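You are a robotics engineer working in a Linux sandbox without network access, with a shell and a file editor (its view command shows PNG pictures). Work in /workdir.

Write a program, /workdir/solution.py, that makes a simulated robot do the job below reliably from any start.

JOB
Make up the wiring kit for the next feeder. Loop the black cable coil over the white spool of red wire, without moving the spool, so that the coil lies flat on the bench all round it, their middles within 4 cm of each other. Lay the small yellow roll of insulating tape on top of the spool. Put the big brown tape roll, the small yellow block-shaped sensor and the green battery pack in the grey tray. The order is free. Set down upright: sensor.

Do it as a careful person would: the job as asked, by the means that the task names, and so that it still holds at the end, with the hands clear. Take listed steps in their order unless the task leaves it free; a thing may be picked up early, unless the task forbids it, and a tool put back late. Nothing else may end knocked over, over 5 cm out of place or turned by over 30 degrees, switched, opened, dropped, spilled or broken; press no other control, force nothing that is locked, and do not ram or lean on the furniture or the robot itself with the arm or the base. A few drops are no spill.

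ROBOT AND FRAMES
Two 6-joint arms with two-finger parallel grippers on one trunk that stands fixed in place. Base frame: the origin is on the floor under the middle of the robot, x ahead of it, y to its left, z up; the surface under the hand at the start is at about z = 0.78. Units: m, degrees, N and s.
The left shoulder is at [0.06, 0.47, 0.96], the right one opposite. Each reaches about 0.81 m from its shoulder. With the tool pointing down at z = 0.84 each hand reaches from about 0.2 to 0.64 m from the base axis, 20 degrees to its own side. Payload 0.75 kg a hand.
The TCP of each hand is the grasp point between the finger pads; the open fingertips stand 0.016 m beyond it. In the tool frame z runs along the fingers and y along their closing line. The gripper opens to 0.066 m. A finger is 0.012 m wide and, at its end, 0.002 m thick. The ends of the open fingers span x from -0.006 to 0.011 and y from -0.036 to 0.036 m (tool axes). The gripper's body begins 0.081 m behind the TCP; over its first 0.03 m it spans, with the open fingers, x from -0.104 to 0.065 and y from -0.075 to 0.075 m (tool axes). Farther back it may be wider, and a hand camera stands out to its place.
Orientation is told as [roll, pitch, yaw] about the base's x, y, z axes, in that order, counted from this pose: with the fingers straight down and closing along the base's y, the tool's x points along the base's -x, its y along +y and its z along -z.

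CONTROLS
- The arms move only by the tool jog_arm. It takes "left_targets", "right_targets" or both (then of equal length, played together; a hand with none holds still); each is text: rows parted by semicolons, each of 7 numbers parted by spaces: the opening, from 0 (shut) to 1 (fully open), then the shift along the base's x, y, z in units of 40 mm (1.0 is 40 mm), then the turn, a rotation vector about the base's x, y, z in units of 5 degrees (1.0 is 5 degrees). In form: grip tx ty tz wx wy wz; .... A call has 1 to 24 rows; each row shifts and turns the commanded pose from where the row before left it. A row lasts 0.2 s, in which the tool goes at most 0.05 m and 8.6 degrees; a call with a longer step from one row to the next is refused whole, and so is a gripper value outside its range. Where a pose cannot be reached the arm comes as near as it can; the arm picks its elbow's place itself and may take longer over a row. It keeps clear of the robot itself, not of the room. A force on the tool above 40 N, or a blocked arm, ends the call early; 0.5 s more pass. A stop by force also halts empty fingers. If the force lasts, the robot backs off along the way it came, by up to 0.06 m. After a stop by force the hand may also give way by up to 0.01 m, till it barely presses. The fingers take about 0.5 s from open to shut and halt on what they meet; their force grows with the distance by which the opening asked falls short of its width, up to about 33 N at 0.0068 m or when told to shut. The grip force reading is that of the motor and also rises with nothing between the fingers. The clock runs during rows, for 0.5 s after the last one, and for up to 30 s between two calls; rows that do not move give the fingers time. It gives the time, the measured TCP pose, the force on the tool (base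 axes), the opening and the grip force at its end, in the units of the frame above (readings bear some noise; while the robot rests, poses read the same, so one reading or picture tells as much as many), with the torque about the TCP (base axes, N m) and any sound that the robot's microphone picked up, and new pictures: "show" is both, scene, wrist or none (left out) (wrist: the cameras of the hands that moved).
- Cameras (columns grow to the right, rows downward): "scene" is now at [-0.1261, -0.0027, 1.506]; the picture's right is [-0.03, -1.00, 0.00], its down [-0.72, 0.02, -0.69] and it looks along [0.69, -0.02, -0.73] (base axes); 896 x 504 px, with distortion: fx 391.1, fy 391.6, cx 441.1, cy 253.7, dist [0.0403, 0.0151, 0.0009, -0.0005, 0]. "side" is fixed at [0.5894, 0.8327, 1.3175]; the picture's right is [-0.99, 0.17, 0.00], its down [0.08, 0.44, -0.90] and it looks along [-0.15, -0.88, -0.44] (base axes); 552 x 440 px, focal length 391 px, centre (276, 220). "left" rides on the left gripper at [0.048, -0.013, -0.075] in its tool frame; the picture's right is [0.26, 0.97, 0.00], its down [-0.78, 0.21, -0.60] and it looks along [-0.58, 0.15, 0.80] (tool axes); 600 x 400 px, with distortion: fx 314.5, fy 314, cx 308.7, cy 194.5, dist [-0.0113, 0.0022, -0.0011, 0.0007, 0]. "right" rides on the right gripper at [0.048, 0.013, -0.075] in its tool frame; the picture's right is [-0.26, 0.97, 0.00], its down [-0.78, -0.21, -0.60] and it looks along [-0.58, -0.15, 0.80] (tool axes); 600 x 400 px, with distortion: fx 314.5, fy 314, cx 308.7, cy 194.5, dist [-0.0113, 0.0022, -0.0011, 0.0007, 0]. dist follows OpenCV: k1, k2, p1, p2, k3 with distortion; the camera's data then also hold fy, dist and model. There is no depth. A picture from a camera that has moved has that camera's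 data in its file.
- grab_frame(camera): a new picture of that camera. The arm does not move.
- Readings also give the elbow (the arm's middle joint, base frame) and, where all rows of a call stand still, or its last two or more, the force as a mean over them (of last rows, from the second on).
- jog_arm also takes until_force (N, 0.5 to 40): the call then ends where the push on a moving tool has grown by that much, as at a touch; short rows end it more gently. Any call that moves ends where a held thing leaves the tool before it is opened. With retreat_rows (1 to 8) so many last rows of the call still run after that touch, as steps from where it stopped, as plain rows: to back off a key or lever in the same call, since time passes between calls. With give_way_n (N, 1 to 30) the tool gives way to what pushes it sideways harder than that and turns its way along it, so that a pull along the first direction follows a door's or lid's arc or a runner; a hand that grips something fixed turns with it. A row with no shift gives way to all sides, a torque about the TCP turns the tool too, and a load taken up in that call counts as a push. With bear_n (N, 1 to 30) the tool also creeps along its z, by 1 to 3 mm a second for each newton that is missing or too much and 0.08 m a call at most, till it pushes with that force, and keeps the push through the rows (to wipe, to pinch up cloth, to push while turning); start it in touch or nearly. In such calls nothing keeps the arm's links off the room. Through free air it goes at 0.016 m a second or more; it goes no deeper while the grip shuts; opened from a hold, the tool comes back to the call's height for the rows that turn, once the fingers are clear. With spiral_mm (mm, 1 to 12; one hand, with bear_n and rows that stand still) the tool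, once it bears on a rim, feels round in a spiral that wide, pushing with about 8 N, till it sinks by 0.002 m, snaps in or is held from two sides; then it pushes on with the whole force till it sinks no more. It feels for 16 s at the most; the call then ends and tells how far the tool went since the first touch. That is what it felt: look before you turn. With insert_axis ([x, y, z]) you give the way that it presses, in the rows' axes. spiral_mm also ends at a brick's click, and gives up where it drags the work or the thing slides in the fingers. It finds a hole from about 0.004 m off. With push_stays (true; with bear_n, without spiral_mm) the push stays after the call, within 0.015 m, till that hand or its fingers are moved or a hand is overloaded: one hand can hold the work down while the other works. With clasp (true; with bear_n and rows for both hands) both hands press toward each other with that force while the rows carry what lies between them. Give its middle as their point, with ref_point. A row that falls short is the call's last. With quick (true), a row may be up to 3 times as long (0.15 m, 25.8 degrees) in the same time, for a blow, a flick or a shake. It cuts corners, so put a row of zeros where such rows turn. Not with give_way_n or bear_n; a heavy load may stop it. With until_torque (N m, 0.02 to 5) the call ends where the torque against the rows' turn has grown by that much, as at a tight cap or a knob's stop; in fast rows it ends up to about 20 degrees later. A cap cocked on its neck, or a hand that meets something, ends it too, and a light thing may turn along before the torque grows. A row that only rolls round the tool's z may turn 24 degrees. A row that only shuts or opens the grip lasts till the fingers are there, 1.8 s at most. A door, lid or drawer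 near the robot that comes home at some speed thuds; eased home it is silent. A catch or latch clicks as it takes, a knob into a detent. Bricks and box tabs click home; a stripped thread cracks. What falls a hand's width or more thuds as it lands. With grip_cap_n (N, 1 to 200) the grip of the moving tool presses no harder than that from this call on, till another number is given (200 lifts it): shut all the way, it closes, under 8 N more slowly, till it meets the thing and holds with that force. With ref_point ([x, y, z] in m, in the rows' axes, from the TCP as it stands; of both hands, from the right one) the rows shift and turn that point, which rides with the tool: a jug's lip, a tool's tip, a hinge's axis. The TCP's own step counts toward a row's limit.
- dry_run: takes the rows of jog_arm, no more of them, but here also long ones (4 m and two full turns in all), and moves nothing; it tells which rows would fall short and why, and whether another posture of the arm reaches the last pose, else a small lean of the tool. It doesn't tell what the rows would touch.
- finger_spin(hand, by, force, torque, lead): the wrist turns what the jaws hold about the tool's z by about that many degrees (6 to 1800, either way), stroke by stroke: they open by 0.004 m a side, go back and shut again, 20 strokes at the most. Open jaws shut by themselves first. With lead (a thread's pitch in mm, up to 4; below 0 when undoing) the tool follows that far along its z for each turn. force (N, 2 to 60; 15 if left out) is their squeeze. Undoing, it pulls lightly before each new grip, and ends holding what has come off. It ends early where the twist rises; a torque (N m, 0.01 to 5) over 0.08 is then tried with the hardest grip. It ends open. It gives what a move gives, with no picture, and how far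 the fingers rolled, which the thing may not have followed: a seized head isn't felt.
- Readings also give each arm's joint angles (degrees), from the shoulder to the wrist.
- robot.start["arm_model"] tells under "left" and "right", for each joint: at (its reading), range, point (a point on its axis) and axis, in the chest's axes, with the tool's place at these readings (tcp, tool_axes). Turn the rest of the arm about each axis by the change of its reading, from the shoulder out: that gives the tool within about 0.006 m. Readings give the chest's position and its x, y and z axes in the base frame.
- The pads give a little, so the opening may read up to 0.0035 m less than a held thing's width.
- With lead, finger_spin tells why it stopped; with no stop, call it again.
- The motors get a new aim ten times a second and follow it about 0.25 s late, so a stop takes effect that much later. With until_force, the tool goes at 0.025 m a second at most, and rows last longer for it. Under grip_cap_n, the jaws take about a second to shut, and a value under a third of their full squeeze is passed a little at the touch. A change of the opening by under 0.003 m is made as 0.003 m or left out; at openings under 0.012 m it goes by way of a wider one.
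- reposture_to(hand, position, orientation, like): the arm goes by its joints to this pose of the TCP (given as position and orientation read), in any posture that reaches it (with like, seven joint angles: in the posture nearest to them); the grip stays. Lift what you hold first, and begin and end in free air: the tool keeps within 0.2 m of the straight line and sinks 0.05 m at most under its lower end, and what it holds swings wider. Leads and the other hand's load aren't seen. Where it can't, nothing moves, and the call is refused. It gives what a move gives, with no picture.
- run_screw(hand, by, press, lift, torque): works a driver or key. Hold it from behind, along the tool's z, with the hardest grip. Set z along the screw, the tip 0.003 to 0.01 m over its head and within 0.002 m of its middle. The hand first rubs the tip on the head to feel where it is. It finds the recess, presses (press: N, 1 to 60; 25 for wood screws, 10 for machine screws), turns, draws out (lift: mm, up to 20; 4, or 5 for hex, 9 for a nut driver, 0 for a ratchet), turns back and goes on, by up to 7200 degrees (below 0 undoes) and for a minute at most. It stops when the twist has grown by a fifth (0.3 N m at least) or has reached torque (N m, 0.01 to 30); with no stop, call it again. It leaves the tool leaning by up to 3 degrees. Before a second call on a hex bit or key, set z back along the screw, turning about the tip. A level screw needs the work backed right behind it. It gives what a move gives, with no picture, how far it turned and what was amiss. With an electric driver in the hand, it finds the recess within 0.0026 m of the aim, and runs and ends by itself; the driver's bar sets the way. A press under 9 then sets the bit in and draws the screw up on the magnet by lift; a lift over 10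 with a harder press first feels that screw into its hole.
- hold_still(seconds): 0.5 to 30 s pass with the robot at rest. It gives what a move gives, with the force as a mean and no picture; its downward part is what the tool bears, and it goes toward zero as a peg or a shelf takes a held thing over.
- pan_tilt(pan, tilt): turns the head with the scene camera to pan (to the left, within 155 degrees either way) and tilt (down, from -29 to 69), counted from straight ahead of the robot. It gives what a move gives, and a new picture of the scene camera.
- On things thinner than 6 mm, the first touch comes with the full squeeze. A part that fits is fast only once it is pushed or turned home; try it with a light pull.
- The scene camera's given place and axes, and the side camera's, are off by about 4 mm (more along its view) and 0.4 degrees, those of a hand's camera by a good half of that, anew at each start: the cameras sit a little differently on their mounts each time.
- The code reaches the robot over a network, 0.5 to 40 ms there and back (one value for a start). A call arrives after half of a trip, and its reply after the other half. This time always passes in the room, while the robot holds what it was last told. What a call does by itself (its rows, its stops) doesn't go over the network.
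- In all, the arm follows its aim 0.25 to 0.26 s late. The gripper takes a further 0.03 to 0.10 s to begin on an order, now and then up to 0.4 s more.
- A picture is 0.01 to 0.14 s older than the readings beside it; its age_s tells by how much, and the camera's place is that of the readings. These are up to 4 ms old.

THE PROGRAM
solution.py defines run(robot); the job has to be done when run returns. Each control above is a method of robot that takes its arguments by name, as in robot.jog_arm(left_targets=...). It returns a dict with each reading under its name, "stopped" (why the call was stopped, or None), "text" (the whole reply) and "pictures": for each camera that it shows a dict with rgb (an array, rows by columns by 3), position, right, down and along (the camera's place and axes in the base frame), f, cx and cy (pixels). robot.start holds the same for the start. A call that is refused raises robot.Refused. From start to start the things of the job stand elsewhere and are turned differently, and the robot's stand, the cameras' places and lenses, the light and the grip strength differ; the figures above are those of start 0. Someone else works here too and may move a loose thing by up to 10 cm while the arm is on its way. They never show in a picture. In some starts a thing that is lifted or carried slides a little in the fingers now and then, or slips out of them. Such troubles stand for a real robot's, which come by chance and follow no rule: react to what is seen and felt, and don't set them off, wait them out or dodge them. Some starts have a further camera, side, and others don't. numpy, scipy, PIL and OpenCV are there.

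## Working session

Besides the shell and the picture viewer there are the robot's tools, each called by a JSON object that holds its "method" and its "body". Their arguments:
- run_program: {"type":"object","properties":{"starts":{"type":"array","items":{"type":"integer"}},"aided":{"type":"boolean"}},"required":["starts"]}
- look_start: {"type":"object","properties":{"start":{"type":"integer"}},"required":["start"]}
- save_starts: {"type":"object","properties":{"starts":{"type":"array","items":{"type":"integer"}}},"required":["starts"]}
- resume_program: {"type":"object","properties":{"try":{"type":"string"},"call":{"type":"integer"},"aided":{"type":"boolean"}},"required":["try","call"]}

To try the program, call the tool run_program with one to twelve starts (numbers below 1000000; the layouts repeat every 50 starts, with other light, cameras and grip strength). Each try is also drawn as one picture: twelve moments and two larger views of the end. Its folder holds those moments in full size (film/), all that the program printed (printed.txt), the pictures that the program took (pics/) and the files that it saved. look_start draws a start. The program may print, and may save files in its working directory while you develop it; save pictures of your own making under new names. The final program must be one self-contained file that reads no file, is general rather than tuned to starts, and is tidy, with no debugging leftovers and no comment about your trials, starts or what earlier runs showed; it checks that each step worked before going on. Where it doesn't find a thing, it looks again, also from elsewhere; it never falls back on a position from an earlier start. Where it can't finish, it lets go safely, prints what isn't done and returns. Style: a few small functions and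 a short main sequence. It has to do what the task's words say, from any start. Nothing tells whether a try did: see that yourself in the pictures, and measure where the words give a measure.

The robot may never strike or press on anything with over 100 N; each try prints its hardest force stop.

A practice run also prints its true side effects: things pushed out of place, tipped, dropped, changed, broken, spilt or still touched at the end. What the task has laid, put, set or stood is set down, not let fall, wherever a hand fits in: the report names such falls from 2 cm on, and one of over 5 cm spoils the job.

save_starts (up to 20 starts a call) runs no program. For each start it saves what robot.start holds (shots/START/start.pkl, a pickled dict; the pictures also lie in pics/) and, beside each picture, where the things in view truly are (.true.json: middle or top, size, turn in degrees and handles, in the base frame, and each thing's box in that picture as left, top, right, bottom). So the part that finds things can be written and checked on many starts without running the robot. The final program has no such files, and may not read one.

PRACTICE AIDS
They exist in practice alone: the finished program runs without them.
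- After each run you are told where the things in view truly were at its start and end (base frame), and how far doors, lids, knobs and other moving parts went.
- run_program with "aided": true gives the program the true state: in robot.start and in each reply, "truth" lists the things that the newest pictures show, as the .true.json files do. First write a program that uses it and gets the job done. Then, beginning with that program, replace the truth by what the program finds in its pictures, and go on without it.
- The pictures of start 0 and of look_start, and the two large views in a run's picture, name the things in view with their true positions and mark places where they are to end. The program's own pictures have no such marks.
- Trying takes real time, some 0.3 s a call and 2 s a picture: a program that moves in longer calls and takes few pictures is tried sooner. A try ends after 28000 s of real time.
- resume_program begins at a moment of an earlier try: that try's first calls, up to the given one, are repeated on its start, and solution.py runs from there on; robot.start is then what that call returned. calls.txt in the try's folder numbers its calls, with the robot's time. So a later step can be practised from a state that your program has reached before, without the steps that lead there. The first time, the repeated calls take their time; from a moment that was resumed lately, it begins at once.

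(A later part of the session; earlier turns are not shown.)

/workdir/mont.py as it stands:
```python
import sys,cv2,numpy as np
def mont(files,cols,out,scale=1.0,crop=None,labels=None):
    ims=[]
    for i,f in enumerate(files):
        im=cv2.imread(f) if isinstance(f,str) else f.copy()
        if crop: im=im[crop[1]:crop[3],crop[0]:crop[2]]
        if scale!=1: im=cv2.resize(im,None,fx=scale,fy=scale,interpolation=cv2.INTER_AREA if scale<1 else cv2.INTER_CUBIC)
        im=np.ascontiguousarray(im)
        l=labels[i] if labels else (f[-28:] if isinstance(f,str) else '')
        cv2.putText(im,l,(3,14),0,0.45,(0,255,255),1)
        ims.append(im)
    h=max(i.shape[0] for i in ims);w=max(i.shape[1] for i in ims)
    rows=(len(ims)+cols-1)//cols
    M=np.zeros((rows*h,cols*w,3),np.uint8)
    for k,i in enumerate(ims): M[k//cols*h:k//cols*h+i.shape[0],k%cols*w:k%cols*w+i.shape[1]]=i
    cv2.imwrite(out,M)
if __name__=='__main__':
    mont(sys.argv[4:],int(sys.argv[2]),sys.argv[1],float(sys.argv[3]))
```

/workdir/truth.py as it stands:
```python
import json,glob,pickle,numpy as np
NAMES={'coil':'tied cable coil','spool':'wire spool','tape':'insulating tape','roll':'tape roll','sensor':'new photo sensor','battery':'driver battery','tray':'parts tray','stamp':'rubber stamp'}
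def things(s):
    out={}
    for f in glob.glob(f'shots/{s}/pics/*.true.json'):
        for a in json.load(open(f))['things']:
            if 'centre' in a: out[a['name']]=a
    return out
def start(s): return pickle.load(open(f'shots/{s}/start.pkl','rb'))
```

View /workdir/v/a.png

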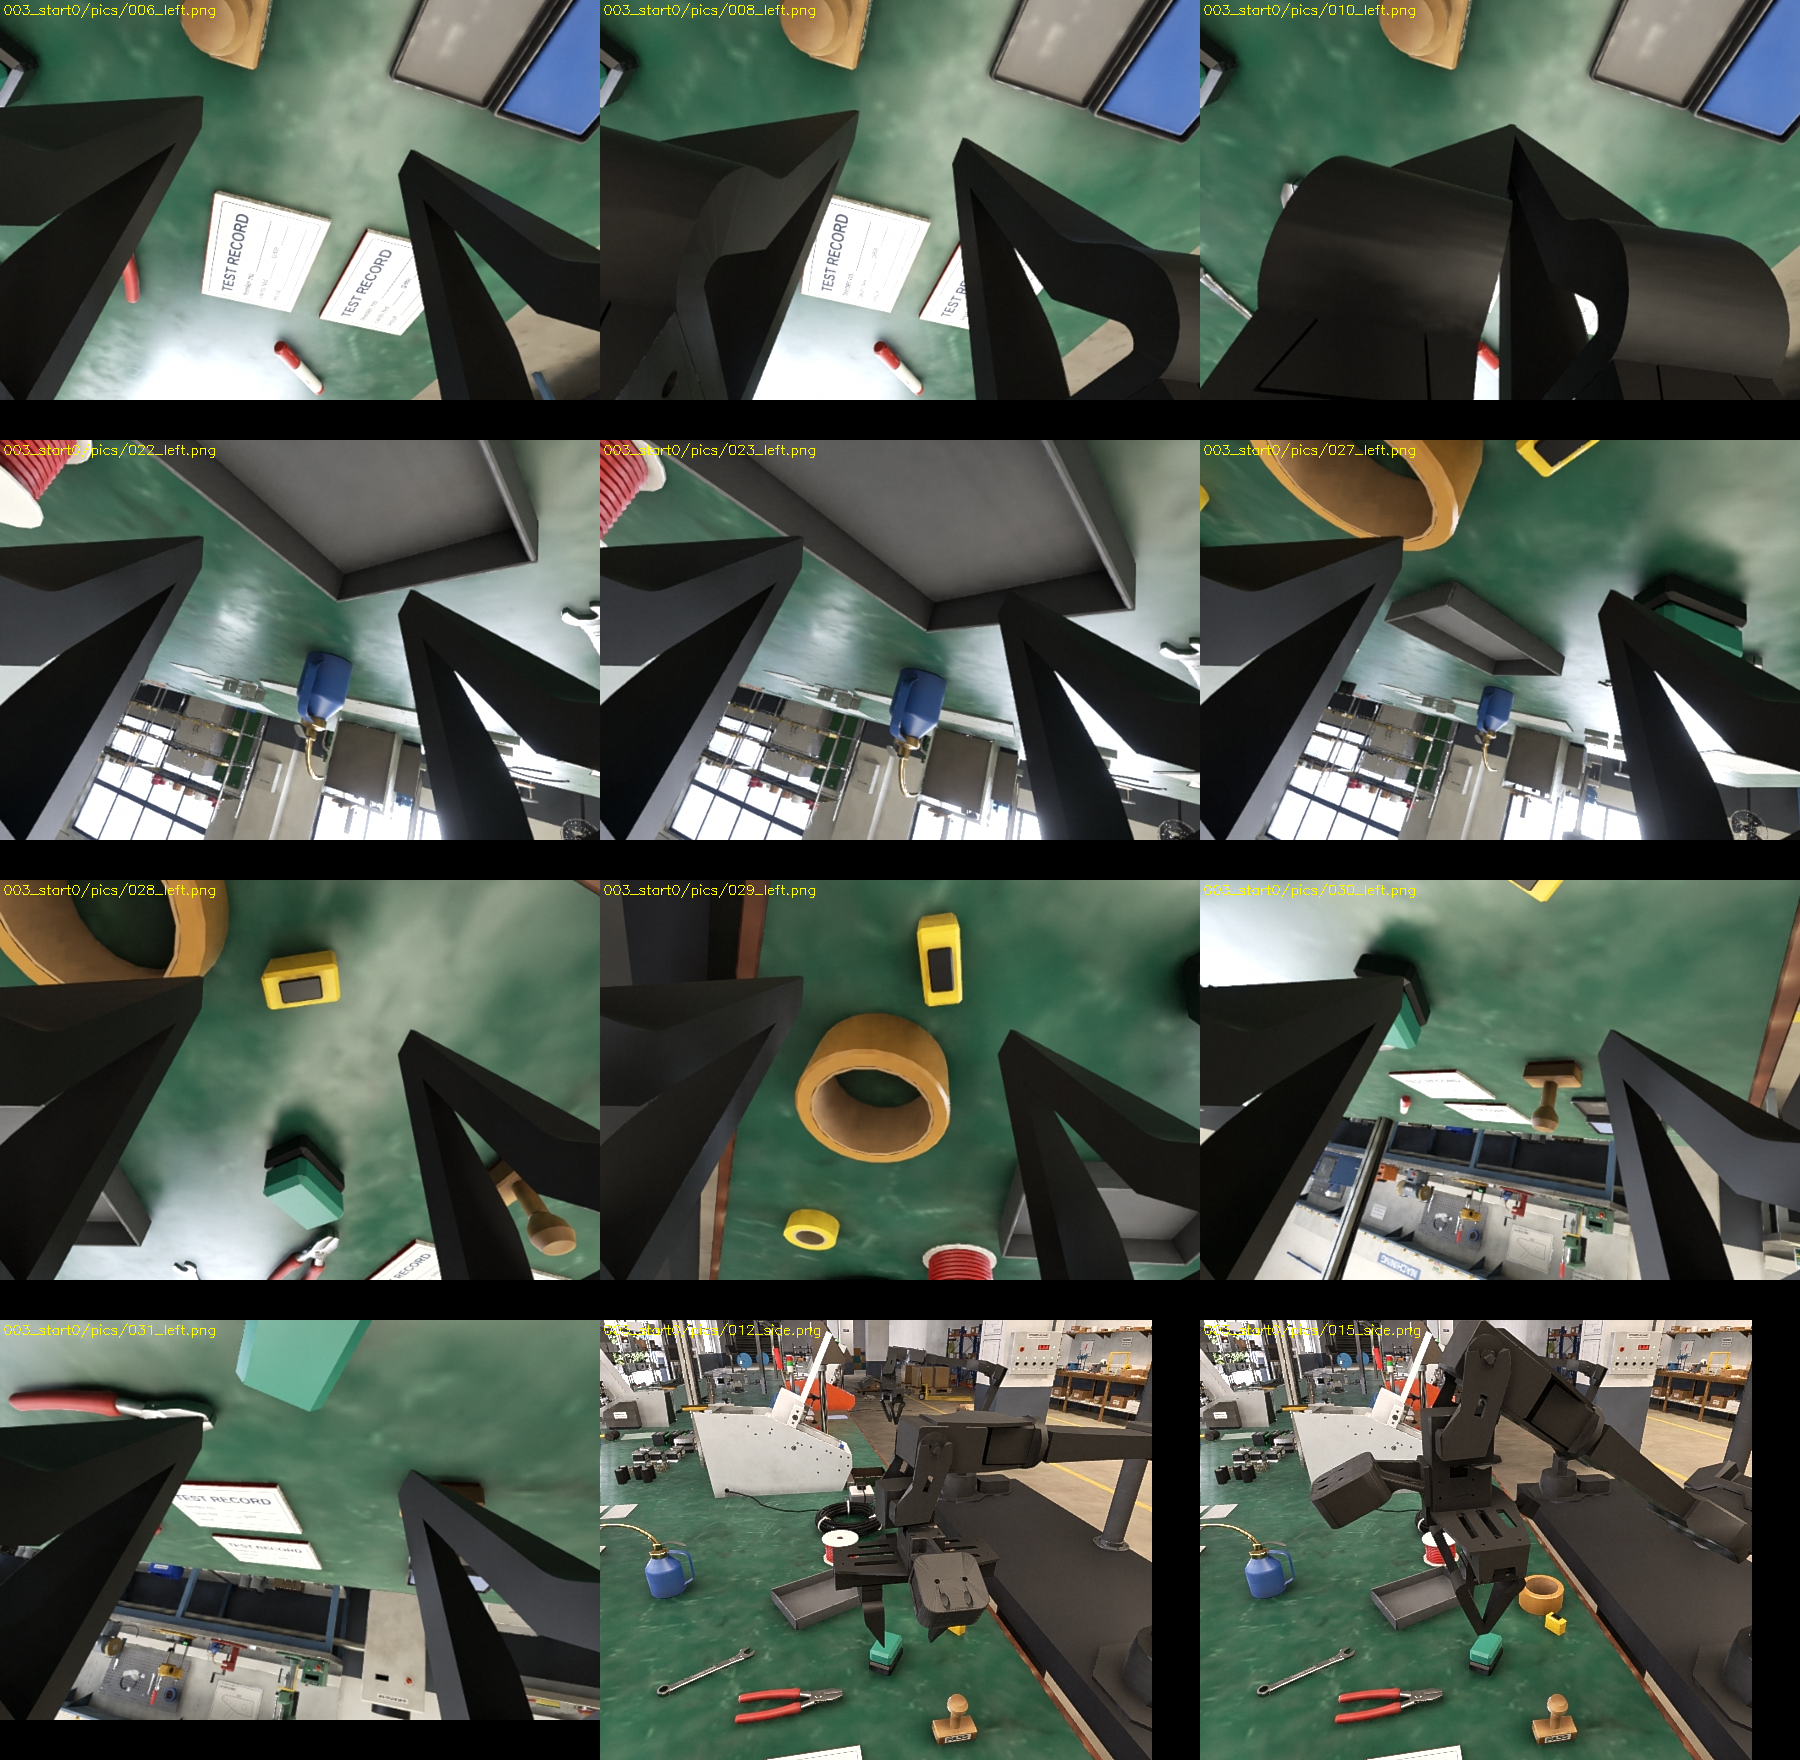

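```bash
cd /workdir; python3 - <<'E'
from truth import *
import cv2
o=[]
for s in range(40):
    t=things(s)
    if 'parts tray' not in t: continue
    g=lambda n:np.array(t[NAMES[n]]['centre'][:2])
    a=np.radians(t['parts tray']['yaw']); R=np.array([[np.cos(a),np.sin(a)],[-np.sin(a),np.cos(a)]])
    d=np.abs(R@(g('spool')-g('tray')))-[.1,.07]
    o.append((round(np.linalg.norm(np.maximum(d,0))-.117,3),s))
print([(float(a),b) for a,b in sorted(o)[:16]])
import itertools
best={}
for s in range(40):
    t=things(s)
    for a,b in itertools.combinations(NAMES,2):
        if NAMES[a] in t and NAMES[b] in t:
            d=np.linalg.norm(np.subtract(t[NAMES[a]]['centre'],t[NAMES[b]]['centre'])[:2])
            best.setdefault((a,b),[]).append((round(float(d),3),s))
for k,v in best.items():
    if min(v)[0]<.2: print(k,sorted(v)[:4])
R='runs/003_start0/pics/'
a=cv2.resize(cv2.imread(R+'012_side.png')[200:340,220:400],None,fx=5,fy=5,interpolation=cv2.INTER_CUBIC)
b=cv2.resize(cv2.imread(R+'015_side.png')[185:325,170:350],None,fx=5,fy=5,interpolation=cv2.INTER_CUBIC)
cv2.imwrite('v/a.png',(255*(np.hstack([a,b])/255)**.6).astype('uint8'))
E
```

```text
[(-0.049, 22), (-0.039, 29), (-0.025, 0), (-0.025, 35), (-0.022, 26), (-0.011, 34), (-0.01, 4), (-0.009, 25), (-0.006, 5), (-0.004, 17), (0.005, 37), (0.006, 7), (0.011, 27), (0.013, 10), (0.027, 12), (0.031, 11)]
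('coil', 'spool') [(0.187, 23), (0.195, 15), (0.2, 18), (0.201, 12)]
('coil', 'tape') [(0.167, 11), (0.174, 4), (0.174, 27), (0.185, 10)]
('spool', 'tape') [(0.104, 14), (0.116, 24), (0.117, 23), (0.12, 17)]
('spool', 'tray') [(0.176, 35), (0.181, 5), (0.187, 22), (0.19, 25)]
('tape', 'roll') [(0.153, 13), (0.174, 24), (0.178, 7), (0.183, 23)]
('roll', 'sensor') [(0.093, 4), (0.098, 0), (0.104, 9), (0.109, 17)]
('roll', 'battery') [(0.125, 17), (0.139, 31), (0.143, 15), (0.144, 25)]
('roll', 'tray') [(0.148, 1), (0.168, 28), (0.196, 21), (0.196, 35)]
('sensor', 'battery') [(0.071, 31), (0.074, 20), (0.081, 36), (0.09, 1)]
('sensor', 'tray') [(0.195, 24), (0.216, 19), (0.23, 29), (0.238, 36)]
('sensor', 'stamp') [(0.126, 36), (0.134, 5), (0.14, 26), (0.149, 27)]
('battery', 'tray') [(0.177, 2), (0.183, 36), (0.201, 17), (0.202, 35)]
('battery', 'stamp') [(0.085, 39), (0.092, 11), (0.093, 18), (0.101, 23)]
```

View /workdir/v/a.png

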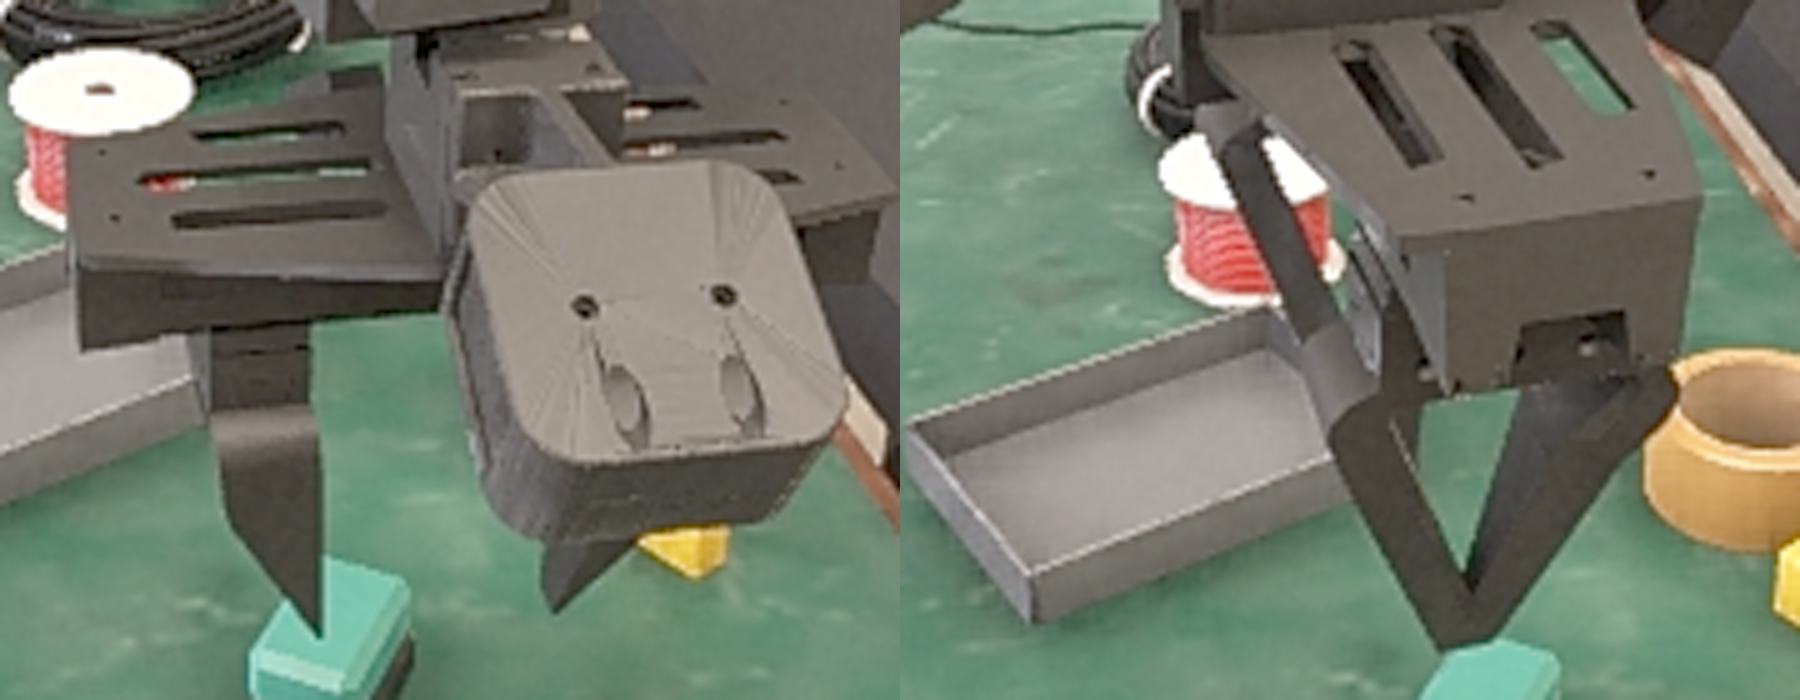

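```bash
cd /workdir; python3 mont.py v/a.png 6 0.33 shots/{0..39}/pics/000_scene.png; python3 mont.py v/b.png 8 0.37 shots/{0..39}/pics/000_right.png; python3 -c "
import cv2,numpy as np
a=cv2.imread('v/a.png');b=cv2.imread('v/b.png');w=min(a.shape[1],b.shape[1]);cv2.imwrite('v/a.png',np.vstack([a[:,:w],b[:,:w]]))"
```

```text
(no output)
```

View /workdir/v/a.png

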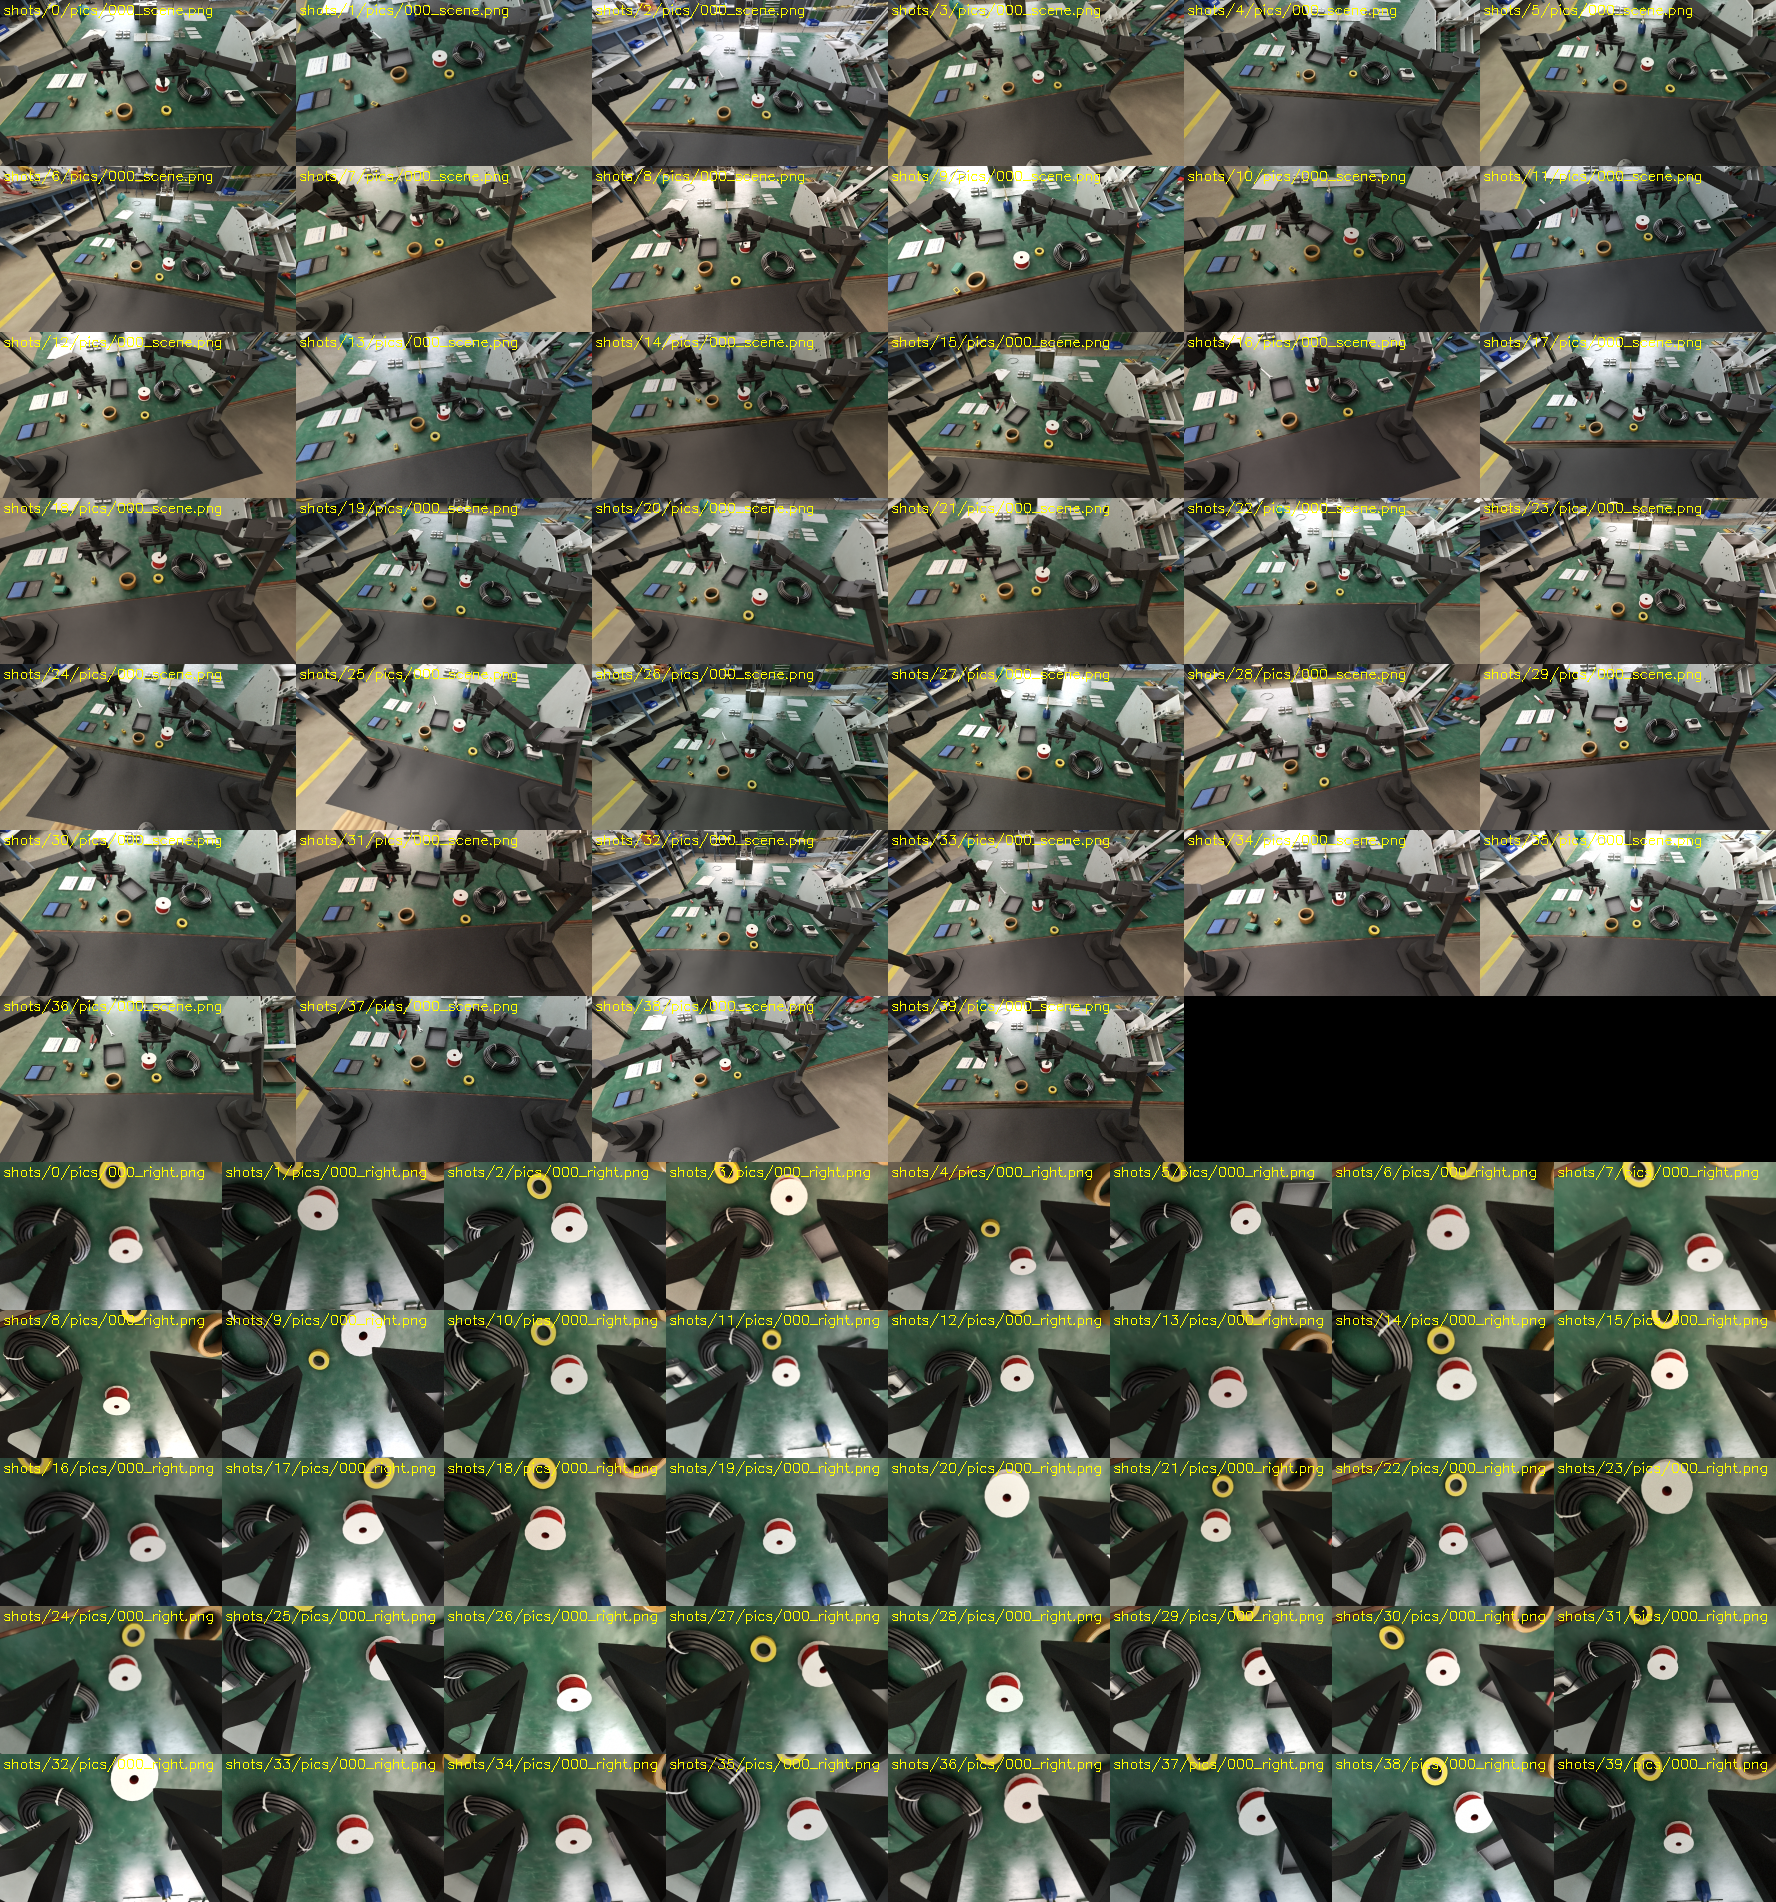

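```bash
cd /workdir; mkdir -p src; cat > src/kin0.py <<'E'
import numpy as np, pickle, time
from scipy.spatial.transform import Rotation as Ro
DOWN=np.diag([-1.,1,-1])
SH={'left':np.array([.06,.47,.96]),'right':np.array([.06,-.47,.96])}
UP,FORE,HAND=.30594,.3,.1997
FL=np.array([[0,0,1.],[0,1,0],[-1,0,0]])
def pose(r,h): return np.array(r[h+'_position']),Ro.from_euler('xyz',r[h+'_orientation'],degrees=True).as_matrix()@DOWN
def tool(head,tilt,lean=0): return Ro.from_euler('ZYX',[head,-tilt,lean],degrees=True).as_matrix()@DOWN
def rq(r,h):
    q=np.array(r[h+'_joint angles']);s=-1 if h=='left' else 1
    return q[[0,1,3,4,5,6]]*[s,1,1,s,1,s]
def fk(h,q):
    e1,e2=np.radians([78.69-q[1],90-q[1]-q[2]]);f=np.radians(q[0])
    r=UP*np.cos(e1)+FORE*np.cos(e2)
    w=SH[h]+[r*np.cos(f),r*np.sin(f),UP*np.sin(e1)+FORE*np.sin(e2)]
    R=Ro.from_euler('ZY',[f,-e2]).as_matrix()@Ro.from_euler('XYX',q[3:],degrees=True).as_matrix()@FL
    return w+HAND*R[:,2],R
def ik(h,p,R):
    w=p-HAND*R[:,2]-SH[h]; r=np.hypot(w[0],w[1]); f=np.arctan2(w[1],w[0])
    c=(w@w-UP**2-FORE**2)/(2*UP*FORE); b=np.arccos(np.clip(c,-1,1))
    e1=np.arctan2(w[2],r)+np.arctan2(FORE*np.sin(b),UP+FORE*np.cos(b))
    M=Ro.from_euler('ZY',[f,b-e1]).as_matrix().T@R@FL.T
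    return np.r_[np.degrees(f),78.69-np.degrees(e1),np.degrees(b)+11.31,Ro.from_matrix(M).as_euler('XYX',degrees=True)]
def okq(q): return q[1]<66 and 28<q[2]<165 and 15<q[4]<118 and abs(q[3])<150 and abs(q[5])<165
E
cat > src/exp2.py <<'E'
def run(robot):
    log=[]; st={'r':robot.start}
    cmd={h:pose(robot.start,h) for h in ('left','right')}
    def rec(tag,h,r):
        if 'time' in r: st['r']=r
        log.append((tag,h,r,dict(cmd)))
    def move(h,p,R,g=1,show='none',tag='',hold=3,**kw):
        p=np.array(p,float); p0,R0=cmd[h]
        q0,q1=ik(h,p0,R0),ik(h,p,R)
        if not okq(q1): print('skip',tag,np.round(q1)); return
        w=Ro.from_matrix(R@R0.T).as_rotvec(degrees=True); d=p-p0
        n=int(max(1,np.ceil(np.linalg.norm(d)/.03),np.ceil(np.linalg.norm(w)/5),np.ceil(abs(q1-q0).max()/6)))
        rows=[]
        pa,Ra=p0,R0
        for k in range(1,n+1):
            pb=p0+d*k/n; Rb=Ro.from_rotvec(w*k/n,degrees=True).as_matrix()@R0
            rows.append(' '.join(f'{v:.4f}' for v in [g,*((pb-pa)/.04),*(Ro.from_matrix(Rb@Ra.T).as_rotvec(degrees=True)/5)])); pa,Ra=pb,Rb
        rows+=[f'{g} 0 0 0 0 0 0']*hold
        if n>3:
            dr=robot.dry_run(**{h+'_targets':';'.join(rows[:min(n,24)])})
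            if 'short' in dr['text']: print('DRY',tag,dr['text'][:200]); return
        while rows:
            r=robot.jog_arm(**{h+'_targets':';'.join(rows[:24])},show=show if len(rows)<=24 else 'none',**kw); rows=rows[24:]
        cmd[h]=(p,R); rec(tag,h,r)
        q,Q=pose(r,h)
        print(tag,h,'t',r['time'],'err',np.round((q-p)*1000,1),'dq',np.round(rq(r,h)-q1,1),'q',np.round(q1),'F',r[h+'_contact_force'],r['stopped'])
        return r
    move('right',[.3,-.55,1.08],tool(-10,0),tag='park')
    move('left',[.3,.55,1.08],tool(10,0),tag='park')
    r=robot.pan_tilt(pan=0,tilt=50); rec('scene',None,r)
    T={t['name']:t for t in r['truth'] if 'centre' in t}
    for h,names in (('left',['new photo sensor','driver battery','tape roll','parts tray']),('right',['insulating tape','wire spool','tied cable coil'])):
        for n in names:
            c=np.array(T[n]['centre']); c[2]=T[n]['foot_top_z'][1]
            az=np.degrees(np.arctan2(*(c-SH[h])[1::-1]))
            views=[(az,0),(az+25,25)] if n!='parts tray' else [(az,35),(az,20)]
            if n=='wire spool': views=[(az,15),(az,30)]
            for hd,tl in views:
                R=tool(hd,tl); cc=c.copy()
                if n=='tied cable coil':
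                    R=tool(az+(90 if tl else -90),0,15 if not tl else -15); cc=c-.092*np.array([np.cos(np.radians(az)),np.sin(np.radians(az)),0])
                for d in (.14,.08,.035):
                    move(h,cc-R[:,2]*d+R[:,0]*.01,R,show='wrist',tag=n)
                move(h,cc-R[:,2]*.14,R,tag='up')
        if h=='left':
            c=np.array([.52,.12,.90]);R=tool(-37,30)
            move(h,c+[0,0,.05],R,tag='fr')
            for dz in (0,-.003,-.006,-.003,0,.003,.006,.012,.02,.03,.04,.03,.02,.01,0): move(h,c+[0,0,dz],R,tag='frz')
            for dy in (.003,.006,.012,.02,.012,.006,0,-.006,-.012,0): move(h,c+[dy*.6,dy*.8,0],R,tag='fry')
            move('left',[.3,.55,1.08],tool(10,0),tag='park')
    pickle.dump(log,open('log.pkl','wb'))
E
cat src/kin0.py src/exp2.py > solution.py; python3 - <<'E'
import sys; sys.path.insert(0,'src')
from kin0 import *
log=pickle.load(open('runs/003_start0/log.pkl','rb'))
for tag,r,c in log[::3]:
    if 'time' not in r: continue
    for h in ('left',):
        p,R=pose(r,h); q=rq(r,h); p2,R2=fk(h,q)
        print(h,np.round((p2-p)*1000,1),np.round(Ro.from_matrix(R2@R.T).as_rotvec(degrees=True),2),np.round(ik(h,p,R)-q,2))
E
```

```text
left [ 0.1 -0.8  0.1] [-0.06  0.04 -0.1 ] [ 0.03 -0.12  0.19  0.07 -0.06 -0.07]
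left [ 0.1 -0.8 -0.1] [-0.06  0.04 -0.1 ] [ 0.03 -0.12  0.16  0.07 -0.01 -0.07]
left [ 0.4 -0.1  0.3] [-0.01  0.03 -0.05] [ 0.02 -0.05  0.13  0.01 -0.11 -0.03]
left [ 0.7 -0.5  0.2] [-0.06 -0.04 -0.07] [ 0.05 -0.11  0.2   0.06 -0.06 -0.01]
left [-0.4 -0.5  0. ] [ 0.02  0.09 -0.14] [ 0.02 -0.06  0.11  0.12 -0.03 -0.15]
left [ 0.3 -0.6  0.6] [ 0.02 -0.02 -0.1 ] [ 0.02 -0.11  0.31  0.03 -0.19 -0.1 ]
left [0.6 0.3 0.1] [0.03 0.06 0.01] [-0.07 -0.1   0.24  0.09 -0.2  -0.11]
left [ 0.3 -0.8  0. ] [-0.02  0.02 -0.1 ] [ 0.03 -0.13  0.17  0.04 -0.05 -0.09]
left [ 0.4 -0.3 -0.3] [ 0.03  0.06 -0.08] [-0.01 -0.11  0.12  0.01 -0.02 -0.12]
```

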